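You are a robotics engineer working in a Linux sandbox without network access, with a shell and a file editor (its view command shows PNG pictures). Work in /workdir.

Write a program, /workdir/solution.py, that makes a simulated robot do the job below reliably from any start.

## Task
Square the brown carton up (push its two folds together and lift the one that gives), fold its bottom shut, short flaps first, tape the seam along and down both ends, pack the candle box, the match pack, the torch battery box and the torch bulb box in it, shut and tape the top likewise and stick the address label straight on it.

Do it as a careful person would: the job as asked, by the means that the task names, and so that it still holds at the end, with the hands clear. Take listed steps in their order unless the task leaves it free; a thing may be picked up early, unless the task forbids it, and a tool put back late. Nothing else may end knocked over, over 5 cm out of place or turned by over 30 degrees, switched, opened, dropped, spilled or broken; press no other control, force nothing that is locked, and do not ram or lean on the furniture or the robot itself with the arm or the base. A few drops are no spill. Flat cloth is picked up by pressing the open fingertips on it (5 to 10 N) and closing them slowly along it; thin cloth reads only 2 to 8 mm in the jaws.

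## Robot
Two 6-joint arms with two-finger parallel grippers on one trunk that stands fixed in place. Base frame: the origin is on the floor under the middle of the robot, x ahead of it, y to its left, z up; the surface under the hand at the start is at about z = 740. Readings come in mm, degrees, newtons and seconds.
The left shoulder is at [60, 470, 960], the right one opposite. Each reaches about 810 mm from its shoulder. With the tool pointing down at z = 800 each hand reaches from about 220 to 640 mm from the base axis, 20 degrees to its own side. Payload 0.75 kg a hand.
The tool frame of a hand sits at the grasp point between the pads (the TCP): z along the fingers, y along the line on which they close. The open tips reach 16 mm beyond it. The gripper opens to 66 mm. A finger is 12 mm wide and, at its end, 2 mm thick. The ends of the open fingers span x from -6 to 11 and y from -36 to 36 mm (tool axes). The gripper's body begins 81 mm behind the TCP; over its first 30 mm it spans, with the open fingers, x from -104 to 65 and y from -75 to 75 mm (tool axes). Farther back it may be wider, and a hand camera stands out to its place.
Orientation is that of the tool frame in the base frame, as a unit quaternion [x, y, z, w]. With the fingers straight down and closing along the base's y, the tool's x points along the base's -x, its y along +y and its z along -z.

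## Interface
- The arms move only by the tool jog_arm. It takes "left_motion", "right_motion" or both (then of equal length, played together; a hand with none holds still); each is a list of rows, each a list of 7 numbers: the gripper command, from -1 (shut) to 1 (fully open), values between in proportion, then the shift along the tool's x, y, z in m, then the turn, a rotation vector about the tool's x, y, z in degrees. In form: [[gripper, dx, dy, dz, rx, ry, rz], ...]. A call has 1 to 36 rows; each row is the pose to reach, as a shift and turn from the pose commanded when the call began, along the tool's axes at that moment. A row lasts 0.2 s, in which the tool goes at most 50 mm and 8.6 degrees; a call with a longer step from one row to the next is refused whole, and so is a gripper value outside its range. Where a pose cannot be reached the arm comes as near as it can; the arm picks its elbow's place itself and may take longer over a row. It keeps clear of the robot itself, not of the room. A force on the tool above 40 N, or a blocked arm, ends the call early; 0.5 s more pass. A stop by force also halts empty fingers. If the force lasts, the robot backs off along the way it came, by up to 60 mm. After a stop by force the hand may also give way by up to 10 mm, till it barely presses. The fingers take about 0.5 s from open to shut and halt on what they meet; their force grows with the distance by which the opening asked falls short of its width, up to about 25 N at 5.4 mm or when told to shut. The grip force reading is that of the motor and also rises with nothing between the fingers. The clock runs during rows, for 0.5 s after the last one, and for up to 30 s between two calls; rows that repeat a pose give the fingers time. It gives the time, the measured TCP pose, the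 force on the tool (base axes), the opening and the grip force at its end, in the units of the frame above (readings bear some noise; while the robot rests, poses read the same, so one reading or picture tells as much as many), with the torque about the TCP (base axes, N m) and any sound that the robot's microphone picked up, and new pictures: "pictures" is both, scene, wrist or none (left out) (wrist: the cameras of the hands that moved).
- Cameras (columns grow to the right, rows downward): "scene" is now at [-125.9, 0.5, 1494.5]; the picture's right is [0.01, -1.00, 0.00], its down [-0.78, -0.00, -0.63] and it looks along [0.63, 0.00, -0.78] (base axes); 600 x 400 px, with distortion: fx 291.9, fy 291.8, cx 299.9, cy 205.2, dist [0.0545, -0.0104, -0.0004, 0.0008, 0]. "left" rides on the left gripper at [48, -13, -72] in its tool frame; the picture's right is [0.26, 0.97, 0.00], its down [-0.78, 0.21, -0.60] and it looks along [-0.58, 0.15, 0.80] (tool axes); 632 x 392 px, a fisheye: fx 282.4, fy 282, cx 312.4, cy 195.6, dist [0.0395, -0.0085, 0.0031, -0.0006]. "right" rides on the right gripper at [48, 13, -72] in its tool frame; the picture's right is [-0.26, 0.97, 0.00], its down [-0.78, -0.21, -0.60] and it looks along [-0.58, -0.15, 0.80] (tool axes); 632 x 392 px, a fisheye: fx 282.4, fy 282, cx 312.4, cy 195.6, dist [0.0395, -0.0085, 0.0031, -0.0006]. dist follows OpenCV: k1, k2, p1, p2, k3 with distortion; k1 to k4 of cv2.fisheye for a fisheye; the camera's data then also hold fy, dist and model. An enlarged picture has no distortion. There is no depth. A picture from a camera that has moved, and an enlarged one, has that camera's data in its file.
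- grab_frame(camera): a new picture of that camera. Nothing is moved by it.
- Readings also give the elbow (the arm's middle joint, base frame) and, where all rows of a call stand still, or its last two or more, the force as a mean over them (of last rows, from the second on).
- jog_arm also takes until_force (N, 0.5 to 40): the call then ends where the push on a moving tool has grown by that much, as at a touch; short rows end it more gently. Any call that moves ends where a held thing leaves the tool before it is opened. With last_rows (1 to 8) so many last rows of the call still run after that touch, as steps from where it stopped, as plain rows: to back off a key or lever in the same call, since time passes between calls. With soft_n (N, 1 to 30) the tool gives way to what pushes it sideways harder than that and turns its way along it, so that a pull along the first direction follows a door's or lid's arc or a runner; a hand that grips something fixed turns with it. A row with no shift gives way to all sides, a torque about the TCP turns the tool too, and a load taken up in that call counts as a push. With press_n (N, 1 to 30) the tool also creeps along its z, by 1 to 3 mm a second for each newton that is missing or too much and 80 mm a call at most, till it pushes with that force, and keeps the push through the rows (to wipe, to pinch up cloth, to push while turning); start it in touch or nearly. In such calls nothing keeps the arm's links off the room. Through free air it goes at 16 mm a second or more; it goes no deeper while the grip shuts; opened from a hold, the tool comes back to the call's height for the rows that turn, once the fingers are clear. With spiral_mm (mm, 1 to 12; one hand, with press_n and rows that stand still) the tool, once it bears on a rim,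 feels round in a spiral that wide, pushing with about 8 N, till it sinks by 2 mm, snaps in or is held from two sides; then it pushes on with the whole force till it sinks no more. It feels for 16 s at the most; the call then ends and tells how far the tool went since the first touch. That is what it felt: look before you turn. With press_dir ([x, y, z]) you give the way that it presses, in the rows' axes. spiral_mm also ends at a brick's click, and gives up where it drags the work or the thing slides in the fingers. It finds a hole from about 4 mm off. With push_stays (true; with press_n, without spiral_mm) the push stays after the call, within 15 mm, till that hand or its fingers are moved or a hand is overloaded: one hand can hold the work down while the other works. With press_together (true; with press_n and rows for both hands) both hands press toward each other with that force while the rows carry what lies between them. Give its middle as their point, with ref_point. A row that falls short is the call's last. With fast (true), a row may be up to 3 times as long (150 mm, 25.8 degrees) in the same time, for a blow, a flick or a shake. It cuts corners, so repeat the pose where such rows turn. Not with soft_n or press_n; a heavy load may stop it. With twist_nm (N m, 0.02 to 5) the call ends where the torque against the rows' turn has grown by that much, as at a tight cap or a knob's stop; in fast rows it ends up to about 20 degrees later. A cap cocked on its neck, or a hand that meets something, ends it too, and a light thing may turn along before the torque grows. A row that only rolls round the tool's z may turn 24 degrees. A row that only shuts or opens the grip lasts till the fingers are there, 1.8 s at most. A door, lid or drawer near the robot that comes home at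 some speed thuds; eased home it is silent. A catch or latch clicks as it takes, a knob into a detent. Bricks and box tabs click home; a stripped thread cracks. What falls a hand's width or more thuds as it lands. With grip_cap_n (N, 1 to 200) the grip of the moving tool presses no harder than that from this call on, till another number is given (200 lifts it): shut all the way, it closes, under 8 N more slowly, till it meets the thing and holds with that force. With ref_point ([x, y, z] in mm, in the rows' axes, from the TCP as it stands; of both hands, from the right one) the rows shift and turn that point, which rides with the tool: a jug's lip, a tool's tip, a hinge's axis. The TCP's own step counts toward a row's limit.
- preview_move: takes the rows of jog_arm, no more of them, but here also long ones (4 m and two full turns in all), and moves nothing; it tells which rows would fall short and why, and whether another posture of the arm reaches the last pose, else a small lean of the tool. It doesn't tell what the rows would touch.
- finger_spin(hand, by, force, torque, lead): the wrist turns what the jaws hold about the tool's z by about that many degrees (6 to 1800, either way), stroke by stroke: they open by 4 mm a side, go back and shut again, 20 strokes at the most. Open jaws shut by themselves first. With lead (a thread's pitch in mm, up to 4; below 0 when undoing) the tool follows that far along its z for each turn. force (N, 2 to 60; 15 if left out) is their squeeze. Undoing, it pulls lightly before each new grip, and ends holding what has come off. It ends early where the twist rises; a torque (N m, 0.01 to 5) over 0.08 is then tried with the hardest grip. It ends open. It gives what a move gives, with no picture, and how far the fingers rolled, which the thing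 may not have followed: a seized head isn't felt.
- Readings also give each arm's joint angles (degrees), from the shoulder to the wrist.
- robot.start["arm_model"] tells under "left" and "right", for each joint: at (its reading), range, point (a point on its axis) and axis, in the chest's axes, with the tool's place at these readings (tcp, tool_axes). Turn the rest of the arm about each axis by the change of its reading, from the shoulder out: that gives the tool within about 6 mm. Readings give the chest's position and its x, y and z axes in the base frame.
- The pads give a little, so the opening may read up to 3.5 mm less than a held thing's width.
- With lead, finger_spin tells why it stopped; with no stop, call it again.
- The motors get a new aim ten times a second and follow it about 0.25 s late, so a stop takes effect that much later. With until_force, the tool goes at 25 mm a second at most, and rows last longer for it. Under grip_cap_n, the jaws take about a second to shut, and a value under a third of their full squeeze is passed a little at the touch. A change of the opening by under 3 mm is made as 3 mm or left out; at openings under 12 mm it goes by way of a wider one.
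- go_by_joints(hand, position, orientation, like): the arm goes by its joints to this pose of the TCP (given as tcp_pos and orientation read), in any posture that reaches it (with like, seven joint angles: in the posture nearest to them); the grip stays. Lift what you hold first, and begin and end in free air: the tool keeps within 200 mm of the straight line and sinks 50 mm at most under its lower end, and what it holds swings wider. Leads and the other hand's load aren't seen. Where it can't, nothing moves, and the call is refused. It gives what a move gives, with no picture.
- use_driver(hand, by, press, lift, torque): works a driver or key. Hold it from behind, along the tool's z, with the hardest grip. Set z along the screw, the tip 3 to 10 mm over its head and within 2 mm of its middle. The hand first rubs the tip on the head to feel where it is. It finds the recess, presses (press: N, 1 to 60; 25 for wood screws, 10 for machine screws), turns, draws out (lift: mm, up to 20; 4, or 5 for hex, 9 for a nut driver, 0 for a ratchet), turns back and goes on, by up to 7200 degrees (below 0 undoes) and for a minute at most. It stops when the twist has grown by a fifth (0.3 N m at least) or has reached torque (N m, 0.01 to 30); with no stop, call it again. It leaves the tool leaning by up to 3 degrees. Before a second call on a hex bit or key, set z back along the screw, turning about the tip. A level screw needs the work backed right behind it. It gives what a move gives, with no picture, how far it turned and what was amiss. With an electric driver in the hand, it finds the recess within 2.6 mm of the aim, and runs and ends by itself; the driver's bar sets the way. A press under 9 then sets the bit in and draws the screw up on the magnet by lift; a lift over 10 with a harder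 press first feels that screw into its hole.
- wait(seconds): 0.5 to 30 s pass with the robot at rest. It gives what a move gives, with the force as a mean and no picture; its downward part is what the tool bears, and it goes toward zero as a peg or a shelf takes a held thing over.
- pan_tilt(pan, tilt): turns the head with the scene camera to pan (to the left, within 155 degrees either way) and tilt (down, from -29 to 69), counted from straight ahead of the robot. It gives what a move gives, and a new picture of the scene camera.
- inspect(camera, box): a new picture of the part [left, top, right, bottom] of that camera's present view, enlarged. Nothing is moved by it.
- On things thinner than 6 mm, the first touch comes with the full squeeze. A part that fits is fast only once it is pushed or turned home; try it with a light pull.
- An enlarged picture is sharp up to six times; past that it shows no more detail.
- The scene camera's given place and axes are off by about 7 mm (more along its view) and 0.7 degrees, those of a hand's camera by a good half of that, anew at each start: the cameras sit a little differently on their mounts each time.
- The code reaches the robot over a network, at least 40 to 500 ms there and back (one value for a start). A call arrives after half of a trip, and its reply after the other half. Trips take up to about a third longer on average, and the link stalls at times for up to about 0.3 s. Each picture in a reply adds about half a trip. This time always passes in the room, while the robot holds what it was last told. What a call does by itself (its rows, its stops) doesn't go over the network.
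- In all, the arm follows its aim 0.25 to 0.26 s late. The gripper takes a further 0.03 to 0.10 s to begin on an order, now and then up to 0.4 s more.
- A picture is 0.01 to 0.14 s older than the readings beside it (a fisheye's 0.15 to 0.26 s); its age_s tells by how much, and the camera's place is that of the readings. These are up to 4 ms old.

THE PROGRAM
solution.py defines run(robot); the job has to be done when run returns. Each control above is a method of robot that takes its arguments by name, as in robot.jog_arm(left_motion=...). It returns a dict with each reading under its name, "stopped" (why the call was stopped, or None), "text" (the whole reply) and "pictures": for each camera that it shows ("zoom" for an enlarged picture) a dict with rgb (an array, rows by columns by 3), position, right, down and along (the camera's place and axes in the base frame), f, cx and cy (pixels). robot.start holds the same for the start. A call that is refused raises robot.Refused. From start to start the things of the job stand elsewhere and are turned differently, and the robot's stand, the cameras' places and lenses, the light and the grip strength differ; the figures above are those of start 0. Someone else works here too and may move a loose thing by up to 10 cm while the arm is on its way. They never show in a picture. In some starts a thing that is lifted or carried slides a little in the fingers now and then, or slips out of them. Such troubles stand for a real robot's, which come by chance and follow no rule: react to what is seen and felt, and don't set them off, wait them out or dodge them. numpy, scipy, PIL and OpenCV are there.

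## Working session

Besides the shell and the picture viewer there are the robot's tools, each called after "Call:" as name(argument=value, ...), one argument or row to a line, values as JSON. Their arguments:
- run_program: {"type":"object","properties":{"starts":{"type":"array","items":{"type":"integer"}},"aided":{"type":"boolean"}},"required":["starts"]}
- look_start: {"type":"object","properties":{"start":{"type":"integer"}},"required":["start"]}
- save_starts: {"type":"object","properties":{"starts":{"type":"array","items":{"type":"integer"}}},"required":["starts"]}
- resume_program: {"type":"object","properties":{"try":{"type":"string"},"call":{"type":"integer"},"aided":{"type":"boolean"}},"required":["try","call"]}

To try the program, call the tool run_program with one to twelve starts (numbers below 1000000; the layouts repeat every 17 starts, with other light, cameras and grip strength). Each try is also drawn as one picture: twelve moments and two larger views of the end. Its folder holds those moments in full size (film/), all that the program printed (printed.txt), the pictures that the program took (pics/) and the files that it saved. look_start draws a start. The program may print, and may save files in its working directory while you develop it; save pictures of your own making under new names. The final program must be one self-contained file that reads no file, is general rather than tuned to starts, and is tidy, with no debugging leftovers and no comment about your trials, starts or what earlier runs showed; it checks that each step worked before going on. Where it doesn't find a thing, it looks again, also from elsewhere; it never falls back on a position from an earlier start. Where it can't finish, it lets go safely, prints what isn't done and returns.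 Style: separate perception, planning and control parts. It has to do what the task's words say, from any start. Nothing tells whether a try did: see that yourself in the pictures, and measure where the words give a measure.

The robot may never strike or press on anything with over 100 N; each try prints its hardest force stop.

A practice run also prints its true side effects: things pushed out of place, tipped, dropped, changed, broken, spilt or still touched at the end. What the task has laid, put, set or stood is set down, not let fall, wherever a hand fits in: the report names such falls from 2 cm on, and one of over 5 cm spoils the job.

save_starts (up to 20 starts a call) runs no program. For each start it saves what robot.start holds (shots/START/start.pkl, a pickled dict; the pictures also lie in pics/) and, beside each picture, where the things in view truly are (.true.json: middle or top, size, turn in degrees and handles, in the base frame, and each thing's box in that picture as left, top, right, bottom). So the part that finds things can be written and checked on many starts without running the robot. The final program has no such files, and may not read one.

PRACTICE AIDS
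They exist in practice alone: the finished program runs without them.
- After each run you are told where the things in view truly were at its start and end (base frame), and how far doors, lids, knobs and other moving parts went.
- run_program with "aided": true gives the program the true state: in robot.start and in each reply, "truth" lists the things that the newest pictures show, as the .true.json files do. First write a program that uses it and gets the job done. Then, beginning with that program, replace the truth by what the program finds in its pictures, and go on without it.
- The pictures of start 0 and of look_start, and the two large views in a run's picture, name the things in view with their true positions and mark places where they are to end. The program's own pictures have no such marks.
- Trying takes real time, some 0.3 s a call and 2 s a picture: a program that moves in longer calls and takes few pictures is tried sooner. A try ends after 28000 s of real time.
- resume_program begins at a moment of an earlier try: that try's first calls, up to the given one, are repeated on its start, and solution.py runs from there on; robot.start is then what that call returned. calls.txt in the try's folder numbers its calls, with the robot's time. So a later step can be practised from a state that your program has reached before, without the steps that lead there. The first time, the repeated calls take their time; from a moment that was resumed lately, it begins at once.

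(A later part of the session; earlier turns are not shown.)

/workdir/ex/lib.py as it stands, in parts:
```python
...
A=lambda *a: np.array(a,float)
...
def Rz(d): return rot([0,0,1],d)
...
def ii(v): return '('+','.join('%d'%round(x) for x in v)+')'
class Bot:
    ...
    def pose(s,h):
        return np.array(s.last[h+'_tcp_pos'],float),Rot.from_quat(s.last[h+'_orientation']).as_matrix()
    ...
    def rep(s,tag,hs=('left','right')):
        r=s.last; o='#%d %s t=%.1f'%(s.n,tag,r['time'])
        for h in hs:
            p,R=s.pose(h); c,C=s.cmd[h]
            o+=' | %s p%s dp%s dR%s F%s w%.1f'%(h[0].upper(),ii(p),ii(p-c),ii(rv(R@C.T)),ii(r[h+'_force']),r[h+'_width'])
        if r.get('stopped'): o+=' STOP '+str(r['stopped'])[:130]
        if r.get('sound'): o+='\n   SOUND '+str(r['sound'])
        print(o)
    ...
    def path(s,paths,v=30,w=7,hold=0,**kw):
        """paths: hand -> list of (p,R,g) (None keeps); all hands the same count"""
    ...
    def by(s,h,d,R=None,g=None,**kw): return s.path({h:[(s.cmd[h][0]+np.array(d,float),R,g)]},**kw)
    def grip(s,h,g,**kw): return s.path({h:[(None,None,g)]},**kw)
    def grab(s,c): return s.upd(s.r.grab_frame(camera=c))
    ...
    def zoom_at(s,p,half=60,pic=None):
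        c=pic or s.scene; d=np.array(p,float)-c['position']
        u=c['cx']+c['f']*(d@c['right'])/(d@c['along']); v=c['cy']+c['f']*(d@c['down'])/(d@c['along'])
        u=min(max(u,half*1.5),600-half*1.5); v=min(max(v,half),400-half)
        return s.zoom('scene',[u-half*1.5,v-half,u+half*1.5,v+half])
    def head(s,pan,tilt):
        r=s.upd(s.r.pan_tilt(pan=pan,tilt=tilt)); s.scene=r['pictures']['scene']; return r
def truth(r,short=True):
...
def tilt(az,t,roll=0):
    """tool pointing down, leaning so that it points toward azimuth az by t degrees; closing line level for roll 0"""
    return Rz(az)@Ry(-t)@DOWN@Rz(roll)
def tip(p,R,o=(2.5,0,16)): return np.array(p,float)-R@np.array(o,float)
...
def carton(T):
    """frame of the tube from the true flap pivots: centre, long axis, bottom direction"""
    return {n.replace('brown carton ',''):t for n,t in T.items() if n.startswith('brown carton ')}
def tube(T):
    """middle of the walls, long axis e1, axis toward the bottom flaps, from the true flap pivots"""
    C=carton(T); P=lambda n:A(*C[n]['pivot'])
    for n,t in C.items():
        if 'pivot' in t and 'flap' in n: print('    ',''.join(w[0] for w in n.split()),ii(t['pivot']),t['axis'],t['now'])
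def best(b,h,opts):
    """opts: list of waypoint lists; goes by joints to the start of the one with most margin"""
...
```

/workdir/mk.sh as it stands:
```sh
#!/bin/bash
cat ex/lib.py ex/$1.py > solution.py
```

Call:
resume_program(
  try="025_start7",
  call=61,
  aided=true,
)

```text
start 7: the program ran to its end; ended at 231 s after 18 calls; force stops 0; side effects: gp carton back bottom is still touched; picture: runs/027_start7/film.png
truly, at the start (base frame, mm): brown carton middle [330.0, -265.0, 742.0], turned -90.0 degrees; candle box middle [289.0, 45.0, 758.0], turned -2.0 degrees; brown carton inside top [285.0, -265.0, 823.0], turned -90.0 degrees; match pack middle [525.0, -58.0, 755.0], turned 92.0 degrees; torch battery box middle [397.0, 58.0, 755.0], turned -83.0 degrees; torch bulb box middle [463.0, 220.0, 757.0], turned -5.0 degrees; address label middle [541.0, 89.0, 815.0], turned -95.0 degrees; brown carton left wall middle [330.0, -230.0, 748.0], turned to 2.0 degrees (shut 90.0, open 0.0); brown carton left top flap middle [417.0, -231.0, 748.0], turned to 0.0 degrees (shut 90.0, open 0.0); brown carton left bottom flap middle [243.0, -230.0, 748.0], turned to 0.0 degrees (shut 90.0, open 0.0); brown carton front top flap middle [421.0, -266.0, 742.0], turned to 0.0 degrees (shut 90.0, open 0.0); brown carton front bottom flap middle [238.0, -265.0, 742.0], turned to 0.0 degrees (shut 90.0, open 0.0); label feeder middle [566.0, 87.0, 777.0], turned -95.0 degrees; brown carton back wall middle [328.0, -425.0, 751.0], turned to 178.0 degrees (shut 90.0, open 0.0); brown carton back top flap middle [420.0, -426.0, 751.0], turned to 0.0 degrees (shut 90.0, open 0.0); brown carton back bottom flap middle [237.0, -425.0, 751.0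], turned to 0.0 degrees (shut 90.0, open 0.0)
truly, at the end (base frame, mm): brown carton middle [328.0, -268.0, 871.0], turned -38.0 degrees; candle box middle [287.0, 50.0, 758.0], turned -1.0 degrees; brown carton inside top [379.0, -204.0, 916.0], turned -38.0 degrees; match pack middle [525.0, -58.0, 755.0], turned 92.0 degrees; torch battery box middle [397.0, 58.0, 755.0], turned -83.0 degrees; torch bulb box middle [463.0, 220.0, 757.0], turned -5.0 degrees; address label middle [541.0, 89.0, 815.0], turned -95.0 degrees; brown carton back bottom flap middle [423.0, -133.0, 963.0], turned to -1.7 degrees (shut 90.0, open 0.0); brown carton left bottom flap middle [284.0, -130.0, 959.0], turned to 1.4 degrees (shut 90.0, open 0.0); brown carton right bottom flap middle [467.0, -273.0, 959.0], turned to 0.5 degrees (shut 90.0, open 0.0); brown carton back wall middle [423.0, -134.0, 871.0], turned to 87.1 degrees (shut 90.0, open 0.0); brown carton right wall middle [468.0, -273.0, 871.0], turned to 92.9 degrees (shut 90.0, open 0.0); brown carton left wall middle [283.0, -129.0, 871.0], turned to 92.9 degrees (shut 90.0, open 0.0); brown carton front bottom flap middle [323.0, -275.0, 962.0], turned to -12.4 degrees (shut 90.0, open 0.0); brown carton back top flap middle [422.0, -134.0, 780.0], turned to 0.3 degrees (shut 90.0, open 0.0); brown carton right top flap middle [468.0, -273.0, 784.0], turned to 0.0 degrees (shut 90.0, open 0.0)
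truly, parts that move: brown carton left wall turns from 90 (shut) to 0 (open) degrees: 2 at the start, 2 to 127 on the way, 92.9 at the end; brown carton left top flap turns from 90 (shut) to 0 (open) degrees: 0 at the start, 0 to 1.2 on the way, 0.8 at the end; brown carton left bottom flap turns from 90 (shut) to 0 (open) degrees: 0 at the start, 0 to 6.1 on the way, 1.4 at the end; brown carton front top flap turns from 90 (shut) to 0 (open) degrees: 0 at the start, 0 to 0 on the way, 0 at the end; brown carton front bottom flap turns from 90 (shut) to 0 (open) degrees: 0 at the start, -12.5 to 0 on the way, -12.4 at the end; brown carton back wall turns from 90 (shut) to 0 (open) degrees: 178 at the start, 53 to 178 on the way, 87.1 at the end; brown carton back top flap turns from 90 (shut) to 0 (open) degrees: 0 at the start, -1.9 to 2.2 on the way, 0.3 at the end; brown carton back bottom flap turns from 90 (shut) to 0 (open) degrees: 0 at the start, -6.2 to 0 on the way, -1.7 at the end
best right -6 0 False
WARN margin right -6 0 10 [  23.6   52.6   15.9   31.7  121.6 -101.9]
#4 pinch t=208.9 | L p(331,72,955) dp(0,0,0) dR(0,0,0) F(-1,-1,-2) w66.0 | R p(460,-157,972) dp(-2,3,5) dR(1,0,1) F(0,0,10) w3.4
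   TRUTH carton [293, -243, 873] y-34 t90; bbf=-3; btf=2; bw=103; fbf=-12; lbf=0; lw=76; rbf=0; rw=76
best left 14 1 False
#7 fold3 t=215.5 | L p(275,-86,986) dp(-3,4,-10) dR(1,0,0) F(-4,12,-1) w0.0 | R p(460,-158,972) dp(-2,3,5) dR(1,0,1) F(-1,0,10) w3.1
   TRUTH carton [303, -251, 872] y-35 t90; bbf=-3; btf=2; bw=98; fbf=-12; lbf=1; ltf=1; lw=82; rbf=0; rw=82
#9 fold5 t=218.2 | L p(290,-109,978) dp(-11,1,-11) dR(1,1,-1) F(-6,13,0) w0.0 | R p(460,-158,972) dp(-2,2,5) dR(1,0,1) F(0,0,10) w2.9
   TRUTH carton [351, -280, 871] y-36 t90; bbf=-2; btf=2; bw=76; fbf=-12; lbf=6; ltf=1; lw=103; rbf=0; rw=103
#11 fold7 t=220.7 | L p(305,-125,956) dp(-14,-1,-12) dR(1,1,-1) F(-6,14,1) w0.0 | R p(460,-158,972) dp(-2,2,5) dR(1,0,1) F(0,1,10) w2.9
   TRUTH carton [395, -291, 871] y-37 t90; bbf=-2; btf=1; bw=60; fbf=-12; lbf=5; ltf=1; lw=119; rbf=0; rw=119
#13 fold9 t=223.2 | L p(312,-131,931) dp(-14,-1,-10) dR(1,1,-1) F(-6,15,0) w0.0 | R p(460,-158,972) dp(-2,2,5) dR(1,0,1) F(7,3,13) w2.7
   TRUTH carton [414, -292, 871] y-37 t90; bbf=-2; btf=1; bw=53; fbf=-12; lbf=2; ltf=0; lw=127; rbf=0; rw=127
#15 fold12 t=226.1 | L p(300,-130,903) dp(-20,-5,-4) dR(0,1,0) F(-11,21,2) w0.0 | R p(465,-164,972) dp(3,-4,5) dR(1,0,0) F(7,1,14) w2.9
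   TRUTH carton [408, -298, 871] y-37 t90; bbf=-1; btf=0; bw=57; fbf=-12; lbf=5; ltf=0; lw=122; rbf=0; rw=122
#17 off t=230.4 | L p(236,-56,1008) dp(0,-2,-17) dR(2,1,0) F(2,-12,-1) w0.0 | R p(466,-164,972) dp(3,-4,5) dR(1,0,0) F(6,1,14) w2.7
   TRUTH carton [328, -268, 871] y-38 t90; bbf=-1; btf=0; bw=87; fbf=-12; lbf=1; lw=92; rbf=0; rw=92
     bbf (423,-134,922) [0.79, -0.62, 0.0] -1.7
     lbf (283,-129,918) [0.57, 0.82, 0.0] 1.4
     rbf (468,-273,918) [-0.57, -0.82, 0.0] 0.5
     fbf (328,-268,922) [-0.79, 0.62, 0.0] -12.4
     btf (423,-134,821) [-0.79, 0.62, 0.0] 0.3
     rtf (468,-273,825) [0.57, 0.82, 0.0] 0.0
```

```bash
cd /workdir && python3 mont.py last 3 0.7 $(ls runs/027*/pics | grep png | tail -7 | head -6 | cut -c1-3 | sed 's/^0*//'); tail -3 runs/027_start7/calls.txt | cut -c1-200
```

```text
runs/027_start7 (1260, 554) 6
77 226.5 s inspect
78 230.4 s jog_arm
79 230.9 s inspect
```

View /workdir/m.png

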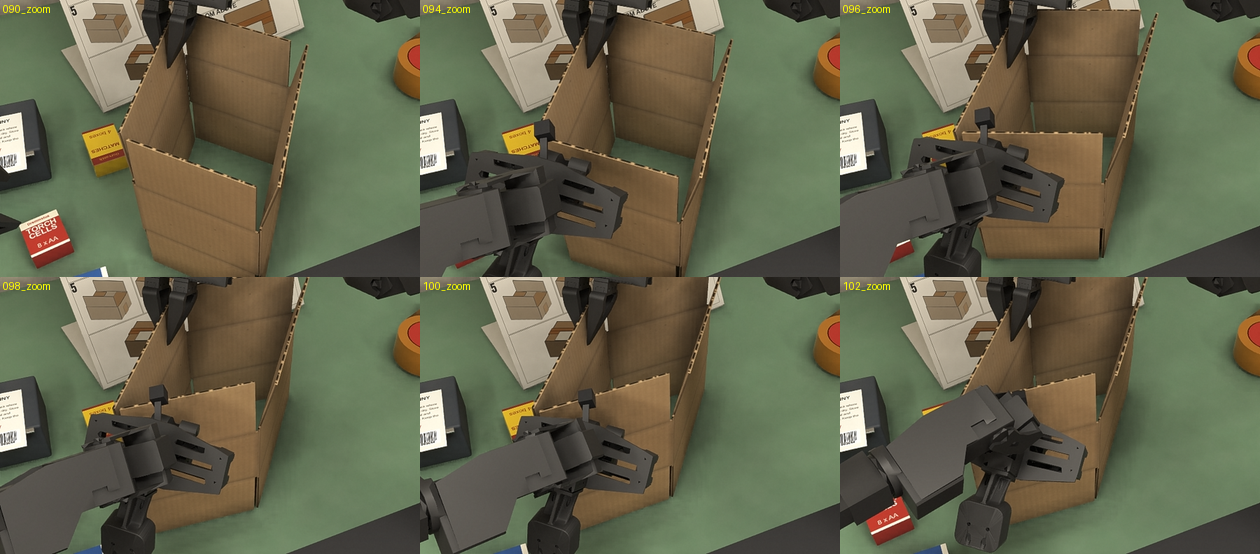

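```bash
cd /workdir && cat > ex/e9.py <<'E'
def arc(hinge,out,th,r,off):
    t=np.radians(th); return hinge+r*(Z*np.cos(t)-out*np.sin(t))+off*(out*np.cos(t)+Z*np.sin(t))
def run(robot):
    b=Bot(robot); m=A(376,-200,918); yaw=-38; e1=Rz(yaw)[:,0]; e2=Rz(yaw)[:,1]
    b.head(-22,48); look=lambda p=m: truth(b.zoom_at(p,62))
    hb=A(423,-134,922); hinge=hb-e1*113-e2*22-Z*4
    R=tilt(yaw,50,180); P=lambda t,r=70,o=5:(tip(arc(hinge,-e1,t,r,o)+Z*22,R),R,-1)
    b.path({'left':[P(0,70,40),P(0,70,15)]},v=15,hold=1); b.rep('near',['left']); b.grab('left'); look()
    for t in (0,8,16,24,32,40,50):
        b.path({'left':[P(t)]},v=4,hold=1); b.rep('fold%d'%t,['left']); look()
    b.grab('left')
    b.path({'left':[P(20),P(0,70,30)]},v=8); b.rep('off'); look()
E
./mk.sh e9
```

```text
(no output)
```

Call:
resume_program(
  try="027_start7",
  call=79,
  aided=true,
)

```text
start 7: the program ran to its end; ended at 258 s after 21 calls; force stops 0; side effects: gp carton back bottom is still touched; picture: runs/028_start7/film.png
truly, at the start (base frame, mm): brown carton middle [330.0, -265.0, 742.0], turned -90.0 degrees; candle box middle [289.0, 45.0, 758.0], turned -2.0 degrees; brown carton inside top [285.0, -265.0, 823.0], turned -90.0 degrees; match pack middle [525.0, -58.0, 755.0], turned 92.0 degrees; torch battery box middle [397.0, 58.0, 755.0], turned -83.0 degrees; torch bulb box middle [463.0, 220.0, 757.0], turned -5.0 degrees; address label middle [541.0, 89.0, 815.0], turned -95.0 degrees; brown carton left wall middle [330.0, -230.0, 748.0], turned to 2.0 degrees (shut 90.0, open 0.0); brown carton left top flap middle [417.0, -231.0, 748.0], turned to 0.0 degrees (shut 90.0, open 0.0); brown carton left bottom flap middle [243.0, -230.0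, 748.0], turned to 0.0 degrees (shut 90.0, open 0.0); brown carton front top flap middle [421.0, -266.0, 742.0], turned to 0.0 degrees (shut 90.0, open 0.0); brown carton front bottom flap middle [238.0, -265.0, 742.0], turned to 0.0 degrees (shut 90.0, open 0.0); label feeder middle [566.0, 87.0, 777.0], turned -95.0 degrees; brown carton back wall middle [328.0, -425.0, 751.0], turned to 178.0 degrees (shut 90.0, open 0.0); brown carton back top flap middle [420.0, -426.0, 751.0], turned to 0.0 degrees (shut 90.0, open 0.0); brown carton back bottom flap middle [237.0, -425.0, 751.0], turned to 0.0 degrees (shut 90.0, open 0.0)
truly, at the end (base frame, mm): brown carton middle [328.0, -268.0, 871.0], turned -38.0 degrees; candle box middle [287.0, 50.0, 758.0], turned -1.0 degrees; brown carton inside top [379.0, -204.0, 916.0], turned -38.0 degrees; match pack middle [525.0, -58.0, 755.0], turned 92.0 degrees; torch battery box middle [397.0, 58.0, 755.0], turned -83.0 degrees; torch bulb box middle [463.0, 220.0, 757.0], turned -5.0 degrees; address label middle [541.0, 89.0, 815.0], turned -95.0 degrees; brown carton back bottom flap middle [423.0, -133.0, 963.0], turned to -1.7 degrees (shut 90.0, open 0.0); brown carton left bottom flap middle [284.0, -130.0, 959.0], turned to 1.0 degrees (shut 90.0, open 0.0); brown carton right bottom flap middle [467.0, -273.0, 959.0], turned to 0.6 degrees (shut 90.0, open 0.0); brown carton back wall middle [422.0, -134.0, 871.0], turned to 87.1 degrees (shut 90.0, open 0.0); brown carton right wall middle [468.0, -273.0, 871.0], turned to 92.9 degrees (shut 90.0, open 0.0); brown carton left wall middle [283.0, -129.0, 871.0], turned to 92.9 degrees (shut 90.0, open 0.0); brown carton front bottom flap middle [323.0,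 -275.0, 962.0], turned to -12.4 degrees (shut 90.0, open 0.0); brown carton back top flap middle [422.0, -134.0, 780.0], turned to 0.3 degrees (shut 90.0, open 0.0); brown carton right top flap middle [468.0, -273.0, 784.0], turned to 0.0 degrees (shut 90.0, open 0.0)
truly, parts that move: brown carton left wall turns from 90 (shut) to 0 (open) degrees: 2 at the start, 2 to 127 on the way, 92.9 at the end; brown carton left top flap turns from 90 (shut) to 0 (open) degrees: 0 at the start, 0 to 1.2 on the way, 0.8 at the end; brown carton left bottom flap turns from 90 (shut) to 0 (open) degrees: 0 at the start, 0 to 6.1 on the way, 1 at the end; brown carton front top flap turns from 90 (shut) to 0 (open) degrees: 0 at the start, 0 to 0 on the way, 0 at the end; brown carton front bottom flap turns from 90 (shut) to 0 (open) degrees: 0 at the start, -12.5 to 0 on the way, -12.4 at the end; brown carton back wall turns from 90 (shut) to 0 (open) degrees: 178 at the start, 53 to 178 on the way, 87.1 at the end; brown carton back top flap turns from 90 (shut) to 0 (open) degrees: 0 at the start, -1.9 to 2.2 on the way, 0.3 at the end; brown carton back bottom flap turns from 90 (shut) to 0 (open) degrees: 0 at the start, -6.2 to 0 on the way, -1.7 at the end
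#2 near t=234.9 | L p(295,-57,1024) dp(-3,7,6) dR(0,0,0) F(-3,10,-1) w0.0
   TRUTH carton [328, -268, 871] y-38 t90; bbf=-1; btf=0; bw=87; fbf=-12; lbf=1; lw=92; rbf=0; rw=92
#5 fold0 t=237.9 | L p(302,-67,1026) dp(-4,3,8) dR(-1,0,0) F(-4,12,-3) w0.0
   TRUTH carton [328, -268, 871] y-38 t90; bbf=-1; btf=0; bw=87; fbf=-12; lbf=1; lw=92; rbf=0; rw=92
#7 fold8 t=240.3 | L p(311,-73,1027) dp(-3,4,8) dR(-1,0,0) F(-3,12,-2) w0.0
   TRUTH carton [328, -268, 871] y-38 t90; bbf=-1; btf=0; bw=87; fbf=-12; lbf=1; lw=92; rbf=0; rw=92
#9 fold16 t=242.6 | L p(318,-80,1026) dp(-3,3,9) dR(-1,0,0) F(-4,12,-2) w0.0
   TRUTH carton [328, -268, 871] y-38 t90; bbf=-1; btf=0; bw=87; fbf=-12; lbf=1; lw=92; rbf=0; rw=92
#11 fold24 t=244.9 | L p(324,-85,1023) dp(-5,3,8) dR(-1,0,0) F(-5,12,-2) w0.0
   TRUTH carton [328, -268, 871] y-38 t90; bbf=-1; btf=0; bw=87; fbf=-12; lbf=1; lw=92; rbf=0; rw=92
#13 fold32 t=247.3 | L p(332,-91,1019) dp(-4,3,8) dR(0,0,0) F(-4,13,-2) w0.0
   TRUTH carton [328, -268, 871] y-38 t90; bbf=-1; btf=0; bw=87; fbf=-12; lbf=1; lw=92; rbf=0; rw=92
#15 fold40 t=249.6 | L p(339,-96,1013) dp(-3,3,8) dR(0,0,0) F(-4,13,-1) w0.0
   TRUTH carton [328, -268, 871] y-38 t90; bbf=-1; btf=0; bw=87; fbf=-12; lbf=1; lw=92; rbf=0; rw=92
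#17 fold50 t=252.1 | L p(346,-101,1006) dp(-3,4,9) dR(0,0,0) F(-5,13,-2) w0.0
   TRUTH carton [328, -268, 871] y-38 t90; bbf=-1; btf=0; bw=87; fbf=-12; lbf=1; lw=92; rbf=0; rw=92
#20 off t=256.8 | L p(285,-54,1016) dp(-1,0,-2) dR(0,0,0) F(4,-14,0) w0.0 | R p(465,-164,972) dp(0,0,0) dR(0,0,0) F(7,1,13) w2.7
   TRUTH carton [328, -268, 871] y-38 t90; bbf=-1; btf=0; bw=87; fbf=-12; lbf=1; lw=92; rbf=0; rw=92
```

```bash
cd /workdir && cat > ex/e9.py <<'E'
def arc(hinge,out,th,r,off):
    t=np.radians(th); return hinge+r*(Z*np.cos(t)-out*np.sin(t))+off*(out*np.cos(t)+Z*np.sin(t))
def run(robot):
    b=Bot(robot); m=A(376,-200,918); yaw=-38; e1=Rz(yaw)[:,0]; e2=Rz(yaw)[:,1]
    b.head(-22,48); look=lambda p=m: truth(b.zoom_at(p,62))
    hb=A(423,-134,922); hinge=hb-e1*113-e2*24-Z*4
    R=tilt(yaw,50,180); P=lambda t,r=70,o=5:(tip(arc(hinge,-e1,t,r,o)+Z*0,R),R,-1)
    b.path({'left':[P(0,70,40),P(0,70,15)]},v=15,hold=1); b.rep('near',['left']); b.grab('left'); look()
    for t in (0,8,16,24,32,40,50):
        b.path({'left':[P(t)]},v=4,hold=1); b.rep('fold%d'%t,['left']); look()
    b.grab('left')
    b.path({'left':[P(20),P(0,70,30)]},v=8); b.rep('off'); look()
E
./mk.sh e9
```

```text
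(no output)
```

Call:
resume_program(
  try="027_start7",
  call=79,
  aided=true,
)

```text
start 7: the program ran to its end; ended at 258 s after 21 calls; force stops 0; side effects: gp carton back bottom is still touched; picture: runs/029_start7/film.png
truly, at the start (base frame, mm): brown carton middle [330.0, -265.0, 742.0], turned -90.0 degrees; candle box middle [289.0, 45.0, 758.0], turned -2.0 degrees; brown carton inside top [285.0, -265.0, 823.0], turned -90.0 degrees; match pack middle [525.0, -58.0, 755.0], turned 92.0 degrees; torch battery box middle [397.0, 58.0, 755.0], turned -83.0 degrees; torch bulb box middle [463.0, 220.0, 757.0], turned -5.0 degrees; address label middle [541.0, 89.0, 815.0], turned -95.0 degrees; brown carton left wall middle [330.0, -230.0, 748.0], turned to 2.0 degrees (shut 90.0, open 0.0); brown carton left top flap middle [417.0, -231.0, 748.0], turned to 0.0 degrees (shut 90.0, open 0.0); brown carton left bottom flap middle [243.0, -230.0, 748.0], turned to 0.0 degrees (shut 90.0, open 0.0); brown carton front top flap middle [421.0, -266.0, 742.0], turned to 0.0 degrees (shut 90.0, open 0.0); brown carton front bottom flap middle [238.0, -265.0, 742.0], turned to 0.0 degrees (shut 90.0, open 0.0); label feeder middle [566.0, 87.0, 777.0], turned -95.0 degrees; brown carton back wall middle [328.0, -425.0, 751.0], turned to 178.0 degrees (shut 90.0, open 0.0); brown carton back top flap middle [420.0, -426.0, 751.0], turned to 0.0 degrees (shut 90.0, open 0.0); brown carton back bottom flap middle [237.0, -425.0, 751.0], turned to 0.0 degrees (shut 90.0, open 0.0)
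truly, at the end (base frame, mm): brown carton middle [328.0, -268.0, 871.0], turned -38.0 degrees; candle box middle [287.0, 50.0, 758.0], turned -1.0 degrees; brown carton inside top [379.0, -204.0, 916.0], turned -38.0 degrees; match pack middle [525.0, -58.0, 755.0], turned 92.0 degrees; torch battery box middle [397.0, 58.0, 755.0], turned -83.0 degrees; torch bulb box middle [463.0, 220.0, 757.0], turned -5.0 degrees; address label middle [541.0, 89.0, 815.0], turned -95.0 degrees; brown carton back bottom flap middle [423.0, -133.0, 963.0], turned to -1.8 degrees (shut 90.0, open 0.0); brown carton left bottom flap middle [294.0, -137.0, 957.0], turned to 19.1 degrees (shut 90.0, open 0.0); brown carton right bottom flap middle [467.0, -273.0, 959.0], turned to 0.6 degrees (shut 90.0, open 0.0); brown carton back wall middle [422.0, -134.0, 871.0], turned to 87.1 degrees (shut 90.0, open 0.0); brown carton left wall middle [283.0, -129.0, 871.0], turned to 92.9 degrees (shut 90.0, open 0.0); brown carton right wall middle [468.0, -273.0, 871.0], turned to 92.9 degrees (shut 90.0, open 0.0); brown carton front bottom flap middle [323.0, -275.0, 962.0], turned to -12.4 degrees (shut 90.0, open 0.0); brown carton back top flap middle [422.0, -135.0, 780.0], turned to 0.2 degrees (shut 90.0, open 0.0); brown carton right top flap middle [467.0, -273.0, 784.0], turned to 0.0 degrees (shut 90.0, open 0.0)
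truly, parts that move: brown carton left wall turns from 90 (shut) to 0 (open) degrees: 2 at the start, 2 to 92.9 on the way, 92.9 at the end; brown carton left top flap turns from 90 (shut) to 0 (open) degrees: 0 at the start, 0 to 0.8 on the way, 0.8 at the end; brown carton left bottom flap turns from 90 (shut) to 0 (open) degrees: 0 at the start, 0 to 39.8 on the way, 19.1 at the end; brown carton front top flap turns from 90 (shut) to 0 (open) degrees: 0 at the start, 0 to 0 on the way, 0 at the end; brown carton front bottom flap turns from 90 (shut) to 0 (open) degrees: 0 at the start, -12.4 to 0 on the way, -12.4 at the end; brown carton back wall turns from 90 (shut) to 0 (open) degrees: 178 at the start, 87.1 to 178 on the way, 87.1 at the end; brown carton back top flap turns from 90 (shut) to 0 (open) degrees: 0 at the start, 0 to 0.3 on the way, 0.2 at the end; brown carton back bottom flap turns from 90 (shut) to 0 (open) degrees: 0 at the start, -1.8 to 0 on the way, -1.8 at the end
#2 near t=234.9 | L p(294,-59,1003) dp(-3,7,7) dR(-1,0,0) F(-3,10,0) w0.0
   TRUTH carton [328, -268, 871] y-38 t90; bbf=-1; btf=0; bw=87; fbf=-12; lbf=1; lw=92; rbf=0; rw=92
#5 fold0 t=237.9 | L p(301,-68,1004) dp(-3,3,8) dR(-1,0,0) F(-4,11,-2) w0.0
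   TRUTH carton [328, -268, 871] y-38 t90; bbf=-1; btf=0; bw=87; fbf=-12; lbf=1; lw=92; rbf=0; rw=92
#7 fold8 t=240.3 | L p(309,-75,1005) dp(-3,3,9) dR(-1,0,0) F(-3,13,-1) w0.0
   TRUTH carton [328, -268, 871] y-38 t90; bbf=-1; btf=0; bw=87; fbf=-12; lbf=3; lw=92; rbf=0; rw=92
#9 fold16 t=242.6 | L p(316,-80,1004) dp(-3,4,9) dR(-1,0,0) F(-4,13,0) w0.0
   TRUTH carton [328, -268, 871] y-38 t90; bbf=-1; btf=0; bw=87; fbf=-12; lbf=10; lw=92; rbf=0; rw=92
#11 fold24 t=244.9 | L p(324,-86,1002) dp(-3,4,10) dR(-1,0,0) F(-6,14,0) w0.0
   TRUTH carton [328, -268, 871] y-38 t90; bbf=-1; btf=0; bw=87; fbf=-12; lbf=17; lw=92; rbf=0; rw=92
#13 fold32 t=247.3 | L p(331,-91,998) dp(-3,4,10) dR(-1,0,0) F(-6,15,0) w0.0
   TRUTH carton [328, -268, 871] y-38 t90; bbf=-1; btf=0; bw=87; fbf=-12; lbf=24; lw=92; rbf=0; rw=92
#15 fold40 t=249.6 | L p(339,-96,994) dp(-2,4,11) dR(-1,0,0) F(-5,14,2) w0.0
   TRUTH carton [328, -268, 871] y-38 t90; bbf=-1; btf=0; bw=87; fbf=-12; lbf=31; lw=92; rbf=0; rw=92
#17 fold50 t=252.1 | L p(347,-102,987) dp(-1,4,12) dR(-1,0,0) F(-5,14,2) w0.0
   TRUTH carton [328, -268, 871] y-38 t90; bbf=-1; btf=0; bw=87; fbf=-12; lbf=39; ltf=0; lw=92; rbf=0; rw=92
#20 off t=256.8 | L p(284,-56,995) dp(0,0,-1) dR(0,0,0) F(4,-14,-1) w0.0 | R p(465,-164,972) dp(0,0,0) dR(0,0,0) F(6,1,14) w2.7
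   TRUTH carton [328, -268, 871] y-38 t90; bbf=-1; btf=0; bw=87; fbf=-12; lbf=19; lw=92; rbf=0; rw=92
```

```bash
cd /workdir
cat >> ex/lib.py <<'E'
def track(b,paths,lim=16,step=1,rep=None,**kw):
    """follow waypoints, feeding the read error of each piece into the next"""
    hs=list(paths); n=len(paths[hs[0]])
    for a in range(0,n,step):
        off={h:np.clip(b.cmd[h][0]-b.pose(h)[0],-lim,lim) for h in hs}
        r=b.path({h:[(w[0]+off[h],)+tuple(w[1:]) for w in paths[h][a:a+step]] for h in hs},**kw)
        if rep is not None:
            print('   err',[ii(b.pose(h)[0]-paths[h][min(a+step,n)-1][0]) for h in hs],[ii(b.last[h+'_force']) for h in hs],r['stopped'] or '',end=''); rep()
        if r['stopped']: return r
    return r
def arc(hinge,out,th,r,off):
    t=np.radians(th); return hinge+r*(Z*np.cos(t)-out*np.sin(t))+off*(out*np.cos(t)+Z*np.sin(t))
E
cat > ex/e10.py <<'E'
def run(robot):
    b=Bot(robot); m=A(376,-200,918); yaw=-38; e1=Rz(yaw)[:,0]; e2=Rz(yaw)[:,1]
    b.head(-22,48); look=lambda p=m: truth(b.zoom_at(p,62))
    hb=A(423,-134,922); hinge=hb-e1*113-Z*4
    def P(t,r=68,o=5):
        R=tilt(yaw,50-max(0,t-70)*0.5,180); s=np.interp(t,(40,80),(24,78))
        return tip(arc(hinge-e2*s,-e1,t,r,o)+Z*10,R),R,-1
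    track(b,{'left':[P(10),P(40),P(60),P(80),P(100,62),P(120,58),P(135,55)]},v=8,rep=look)
    track(b,{'left':[P(90,50,10),P(60,50,70)]},v=15,rep=look)
    R=tilt(yaw,70,180); p=tip(hinge-e2*78-e1*6-Z*10,R)
    track(b,{'left':[(p-e1*30+Z*70,R,1),(p-e1*20,R,1),(p,R,1)]},v=15,rep=look)
    b.grip('right',0.2,hold=2); b.by('right',-b.cmd['right'][1][:,2]*70); T=look(); tube(T)
    hinge=A(*carton(T)['right bottom flap']['pivot']); opts=[]
    for roll in (0,180):
        def P(t,r=68,o=5):
            R=tilt(yaw+180,30-max(0,t-70)*0.2,roll); return tip(arc(hinge,e1,t,r,o)+Z*3,R),R,-1
        opts.append([P(0,110,40),P(0,68,30),P(0),P(20),P(40),P(60),P(80),P(100,62),P(120,58),P(135,55),P(90,50,10),P(60,50,70)])
    W=best(b,'right',opts)
    track(b,{'right':W[1:]},v=8,rep=look)
    b.by('left',-e1*30+Z*30); tube(look())
E
./mk.sh e10; tail -1 runs/029_start7/calls.txt
```

```text
100 257.2 s inspect
```

Call:
resume_program(
  try="029_start7",
  call=100,
  aided=true,
)

```text
start 7: the program ran to its end; ended at 315 s after 49 calls; force stops 1, the hardest at 42 N; side effects: gp carton right bottom is still touched; picture: runs/030_start7/film.png
truly, at the start (base frame, mm): brown carton middle [330.0, -265.0, 742.0], turned -90.0 degrees; candle box middle [289.0, 45.0, 758.0], turned -2.0 degrees; brown carton inside top [285.0, -265.0, 823.0], turned -90.0 degrees; match pack middle [525.0, -58.0, 755.0], turned 92.0 degrees; torch battery box middle [397.0, 58.0, 755.0], turned -83.0 degrees; torch bulb box middle [463.0, 220.0, 757.0], turned -5.0 degrees; address label middle [541.0, 89.0, 815.0], turned -95.0 degrees; brown carton left wall middle [330.0, -230.0, 748.0], turned to 2.0 degrees (shut 90.0, open 0.0); brown carton left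 top flap middle [417.0, -231.0, 748.0], turned to 0.0 degrees (shut 90.0, open 0.0); brown carton left bottom flap middle [243.0, -230.0, 748.0], turned to 0.0 degrees (shut 90.0, open 0.0); brown carton front top flap middle [421.0, -266.0, 742.0], turned to 0.0 degrees (shut 90.0, open 0.0); brown carton front bottom flap middle [238.0, -265.0, 742.0], turned to 0.0 degrees (shut 90.0, open 0.0); label feeder middle [566.0, 87.0, 777.0], turned -95.0 degrees; brown carton back wall middle [328.0, -425.0, 751.0], turned to 178.0 degrees (shut 90.0, open 0.0); brown carton back top flap middle [420.0, -426.0, 751.0], turned to 0.0 degrees (shut 90.0, open 0.0); brown carton back bottom flap middle [237.0, -425.0, 751.0], turned to 0.0 degrees (shut 90.0, open 0.0)
truly, at the end (base frame, mm): brown carton middle [291.0, -274.0, 871.0], turned -48.0 degrees; candle box middle [287.0, 50.0, 758.0], turned -1.0 degrees; brown carton inside top [352.0, -219.0, 916.0], turned -48.0 degrees; match pack middle [525.0, -58.0, 755.0], turned 92.0 degrees; torch battery box middle [397.0, 58.0, 755.0], turned -83.0 degrees; torch bulb box middle [463.0, 220.0, 757.0], turned -5.0 degrees; address label middle [541.0, 89.0, 815.0], turned -95.0 degrees; brown carton right bottom flap middle [403.0, -276.0, 917.0], turned to 91.1 degrees (shut 90.0, open 0.0); brown carton back bottom flap middle [417.0, -161.0, 962.0], turned to -8.4 degrees (shut 90.0, open 0.0); brown carton left wall middle [274.0, -132.0, 871.0], turned to 89.9 degrees (shut 90.0, open 0.0); brown carton left bottom flap middle [297.0, -158.0, 940.0], turned to 57.4 degrees (shut 90.0, open 0.0); brown carton back wall middle [413.0, -165.0, 871.0], turned to 90.1 degrees (shut 90.0, open 0.0); brown carton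 right wall middle [430.0, -306.0, 871.0], turned to 89.9 degrees (shut 90.0, open 0.0); brown carton left top flap middle [274.0, -133.0, 784.0], turned to 0.8 degrees (shut 90.0, open 0.0); brown carton front bottom flap middle [285.0, -280.0, 962.0], turned to -12.3 degrees (shut 90.0, open 0.0); brown carton back top flap middle [412.0, -165.0, 780.0], turned to 1.0 degrees (shut 90.0, open 0.0)
truly, parts that move: brown carton left wall turns from 90 (shut) to 0 (open) degrees: 2 at the start, 2 to 92.9 on the way, 89.9 at the end; brown carton left top flap turns from 90 (shut) to 0 (open) degrees: 0 at the start, 0 to 0.8 on the way, 0.8 at the end; brown carton left bottom flap turns from 90 (shut) to 0 (open) degrees: 0 at the start, 0 to 101.6 on the way, 57.4 at the end; brown carton front top flap turns from 90 (shut) to 0 (open) degrees: 0 at the start, 0 to 3.8 on the way, 3.8 at the end; brown carton front bottom flap turns from 90 (shut) to 0 (open) degrees: 0 at the start, -12.4 to 0 on the way, -12.3 at the end; brown carton back wall turns from 90 (shut) to 0 (open) degrees: 178 at the start, 87.1 to 178 on the way, 90.1 at the end; brown carton back top flap turns from 90 (shut) to 0 (open) degrees: 0 at the start, -1.7 to 5.3 on the way, 1 at the end; brown carton back bottom flap turns from 90 (shut) to 0 (open) degrees: 0 at the start, -8.4 to 0 on the way, -8.4 at the end
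59, 871] y-38 t90; bbf=-2; btf=0; bw=92; fbf=-12; lbf=57; ltf=0; lw=87; rbf=0; rw=87
   err ['(1,5,-4)'] ['(-2,10,3)']    TRUTH carton [316, -259, 871] y-38 t90; bbf=-2; btf=0; bw=92; fbf=-12; lbf=57; ltf=0; lw=87; rbf=0; rw=87
   TRUTH carton [316, -260, 871] y-38 t90; bbf=-5; bw=92; fbf=-12; ftf=0; lbf=57; ltf=0; lw=87; rbf=0; rw=87
     lbf (276,-125,918) [0.64, 0.76, 0.0] 57.5
     bbf (421,-134,922) [0.79, -0.61, 0.0] -5.2
     rbf (461,-268,918) [-0.64, -0.76, 0.0] 0.6
     ltf (276,-125,825) [-0.64, -0.76, 0.0] 0.8
     fbf (316,-260,922) [-0.79, 0.61, 0.0] -12.4
     ftf (316,-260,821) [0.79, -0.61, 0.0] 0.5
best right 6 0 False
   err ['(-2,1,8)'] ['(18,4,9)']    TRUTH carton [301, -277, 871] y-49 t90; bbf=-5; bw=93; fbf=-12; ftf=1; lbf=57; ltf=0; lw=86; rbf=3; rw=86
   err ['(-1,0,5)'] ['(15,4,11)']    TRUTH carton [298, -280, 871] y-50 t90; bbf=-5; bw=92; fbf=-12; ftf=3; lbf=57; ltf=0; lw=87; rbf=18; rw=87
   err ['(-1,1,-5)'] ['(14,4,7)']    TRUTH carton [296, -281, 871] y-51 t90; bbf=-5; bw=91; fbf=-12; ftf=3; lbf=57; ltf=0; lw=89; rbf=37; rw=89
   err ['(2,-4,-2)'] ['(14,4,5)']    TRUTH carton [293, -282, 871] y-52 t90; bbf=-5; btf=-1; bw=87; fbf=-12; lbf=57; ltf=0; lw=92; rbf=45; rw=92
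   err ['(0,1,1)'] ['(14,4,4)']    TRUTH carton [287, -277, 871] y-51 t90; bbf=-5; btf=-1; bw=87; fbf=-12; lbf=57; ltf=0; lw=92; rbf=58; rw=92
   err ['(0,2,1)'] ['(12,4,3)']    TRUTH carton [287, -277, 871] y-51 t90; bbf=-5; btf=-1; bw=87; fbf=-12; lbf=57; ltf=0; lw=92; rbf=77; rw=92
   err ['(-2,4,12)'] ['(8,4,14)']    TRUTH carton [286, -277, 871] y-51 t90; bbf=-3; btf=-1; bw=87; fbf=-12; lbf=57; ltf=0; lw=92; rbf=87; rw=92
   err ['(6,13,24)'] ['(10,6,36)']    TRUTH carton [293, -270, 872] y-51 t90; bbf=-2; btf=5; bw=87; fbf=-12; lbf=57; ltf=0; lw=92; rbf=92; rw=92
   err ['(-2,17,36)'] ['(-8,-5,1)'] stopped in row 2 (right hand): the force on the tool passed its limit at 42 N (the readings are from after the stop); the commanded pose is now the measured one   TRUTH carton [291, -274, 871] y-48 t90; bbf=-8; btf=1; bw=90; fbf=-12; lbf=57; ltf=0; lw=89; rbf=91; rw=89
   TRUTH carton [291, -274, 871] y-48 t90; bbf=-8; btf=1; bw=90; fbf=-12; lbf=57; ltf=0; lw=89; rbf=91; rw=89
     rbf (430,-306,918) [-0.74, -0.67, 0.0] 91.1
     bbf (413,-165,922) [0.67, -0.74, 0.0] -8.4
     lbf (274,-132,918) [0.74, 0.67, 0.0] 57.4
     ltf (274,-132,825) [-0.74, -0.67, 0.0] 0.8
     fbf (291,-274,922) [-0.67, 0.74, 0.0] -12.3
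     btf (413,-165,821) [-0.67, 0.74, 0.0] 1.0
```

```bash
cd /workdir && head -12 runs/030_start7/printed.txt | cut -c1-220; python3 mont.py last 4 0.55 $(ls runs/030*/pics | grep png | tail -24 | sed -n '4p;5p;6p;7p;12p;15p;20p;22p' | cut -c1-3 | sed 's/^0*//')
```

```text
   err ['(-4,2,10)'] ['(-3,12,-1)']    TRUTH carton [328, -268, 871] y-38 t90; bbf=-1; btf=0; bw=87; fbf=-12; lbf=19; lw=92; rbf=0; rw=92
   err ['(2,0,2)'] ['(-5,13,0)']    TRUTH carton [328, -268, 871] y-38 t90; bbf=-1; btf=0; bw=87; fbf=-12; lbf=33; lw=92; rbf=0; rw=92
   err ['(10,4,3)'] ['(-4,17,1)']    TRUTH carton [327, -270, 871] y-37 t90; bbf=-2; btf=0; bw=88; fbf=-12; lbf=52; ltf=0; lw=92; rbf=0; rw=92
   err ['(4,0,2)'] ['(-4,19,1)']    TRUTH carton [327, -270, 871] y-37 t90; bbf=-3; btf=0; bw=88; fbf=-12; lbf=70; ltf=0; lw=91; rbf=0; rw=91
   err ['(-7,-6,5)'] ['(-4,17,1)']    TRUTH carton [317, -262, 871] y-37 t90; bbf=-3; bw=92; fbf=-12; ftf=1; lbf=85; ltf=0; lw=87; rbf=0; rw=87
WARN margin left -99 1 3 None
SHORT ['left hand out of reach, approached as far as the arm can: row 3 (row 3: joint 2 at its end (1 is at the shoulder); short by 7.0 mm and 4.0 degrees)']
   err ['(-4,-5,7)'] ['(-1,3,2)']    TRUTH carton [316, -260, 871] y-38 t90; bbf=-2; bw=92; fbf=-12; ftf=0; lbf=101; ltf=0; lw=87; rbf=0; rw=87
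WARN margin left -99 0 3 None
SHORT ['left hand out of reach, approached as far as the arm can: row 1 (row 1: the arm is stretched; short by 5.0 mm and 4.0 degrees)']
   err ['(2,-8,17)'] ['(-1,7,2)']    TRUTH carton [316, -259, 871] y-38 t90; bbf=-2; bw=92; fbf=-12; ftf=0; lbf=101; ltf=0; lw=87; rbf=0; rw=87
   err ['(0,-1,-20)'] ['(6,-22,2)']    TRUTH carton [316, -260, 871] y-38 t90; bbf=-2; bw=92; fbf=-12; ftf=0; lbf=95; ltf=0; lw=87; rbf=0; rw=87
runs/030_start7 (1320, 434) 8
```

View /workdir/m.png

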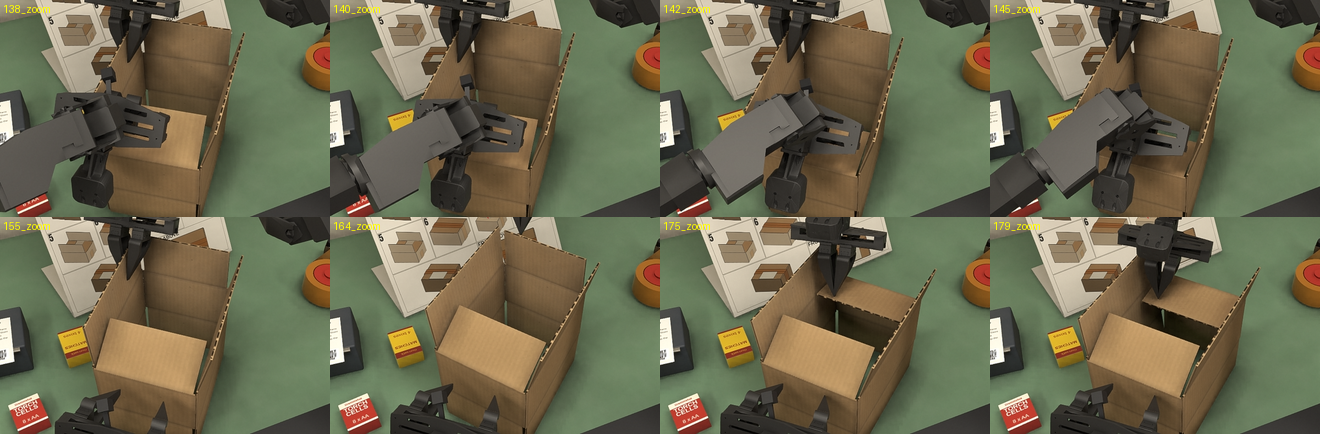

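```bash
cd /workdir
cat >> ex/lib.py <<'E'
def box(T):
    """middle of the hinge plane of the standing tube and its axes"""
    t=T['brown carton']; e1=Rz(t['yaw'])[:,0]; e2=Rz(t['yaw'])[:,1]
    return A(*t['centre'][:2],t['centre'][2]+47)+e2*80,t['yaw'],e1,e2
E
cat > ex/e11.py <<'E'
def run(robot):
    b=Bot(robot); m=A(352,-219,918); H=('left','right')
    b.head(-25,48); look=lambda p=m: truth(b.zoom_at(p,62))
    b.path({'right':[(b.cmd['right'][0]+Z*60,None,None),(b.cmd['right'][0]+A(20,-40,90),None,None)],'left':[(b.cmd['left'][0]+Z*60,None,-1),(b.cmd['left'][0]+Z*110,None,-1)]},v=15)
    m,yaw,e1,e2=box(look()); sg={'left':-1,'right':1}
    def P(h,t,r,o=5,k=42):
        R=tilt(yaw,k,180) if h=='left' else tilt(yaw+180,k,0)
        return tip(arc(m+e1*sg[h]*113,e1*sg[h],t,r,o)+Z*(10 if h=='left' else 3),R),R,-1
    track(b,{h:[P(h,*a) for a in ((50,60,50),(60,58),(85,52),(105,48),(120,46),(130,45),(140,45,5,38))] for h in H},v=8,rep=look)
    track(b,{h:[P(h,*a) for a in ((90,45,10),(60,50,70))] for h in H},v=15,rep=look)
    m,yaw,e1,e2=box(look()); m=m+Z*4
    def Q(h,t,r,o=6):
        R=tilt(yaw-22,50,180) if h=='left' else tilt(yaw+90,30,0); out=-e2*sg[h]
        return tip(arc(m+out*79+e1*sg[h]*25,out,t,r,o)+Z*(10 if h=='left' else 3),R),R,-1
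    b.path({h:[(b.cmd[h][0]+Z*35,None,None),Q(h,0,125,45)] for h in H},v=20)
    track(b,{h:[Q(h,*a) for a in ((0,68,40),(0,68),(25,68),(50,66),(70,62),(85,58),(95,56))] for h in H},v=8,rep=look)
    track(b,{h:[Q(h,*a) for a in ((60,56,10),(40,60,70))] for h in H},v=15,rep=look)
E
./mk.sh e11; tail -1 runs/030_start7/calls.txt
```

```text
149 314.7 s inspect
```

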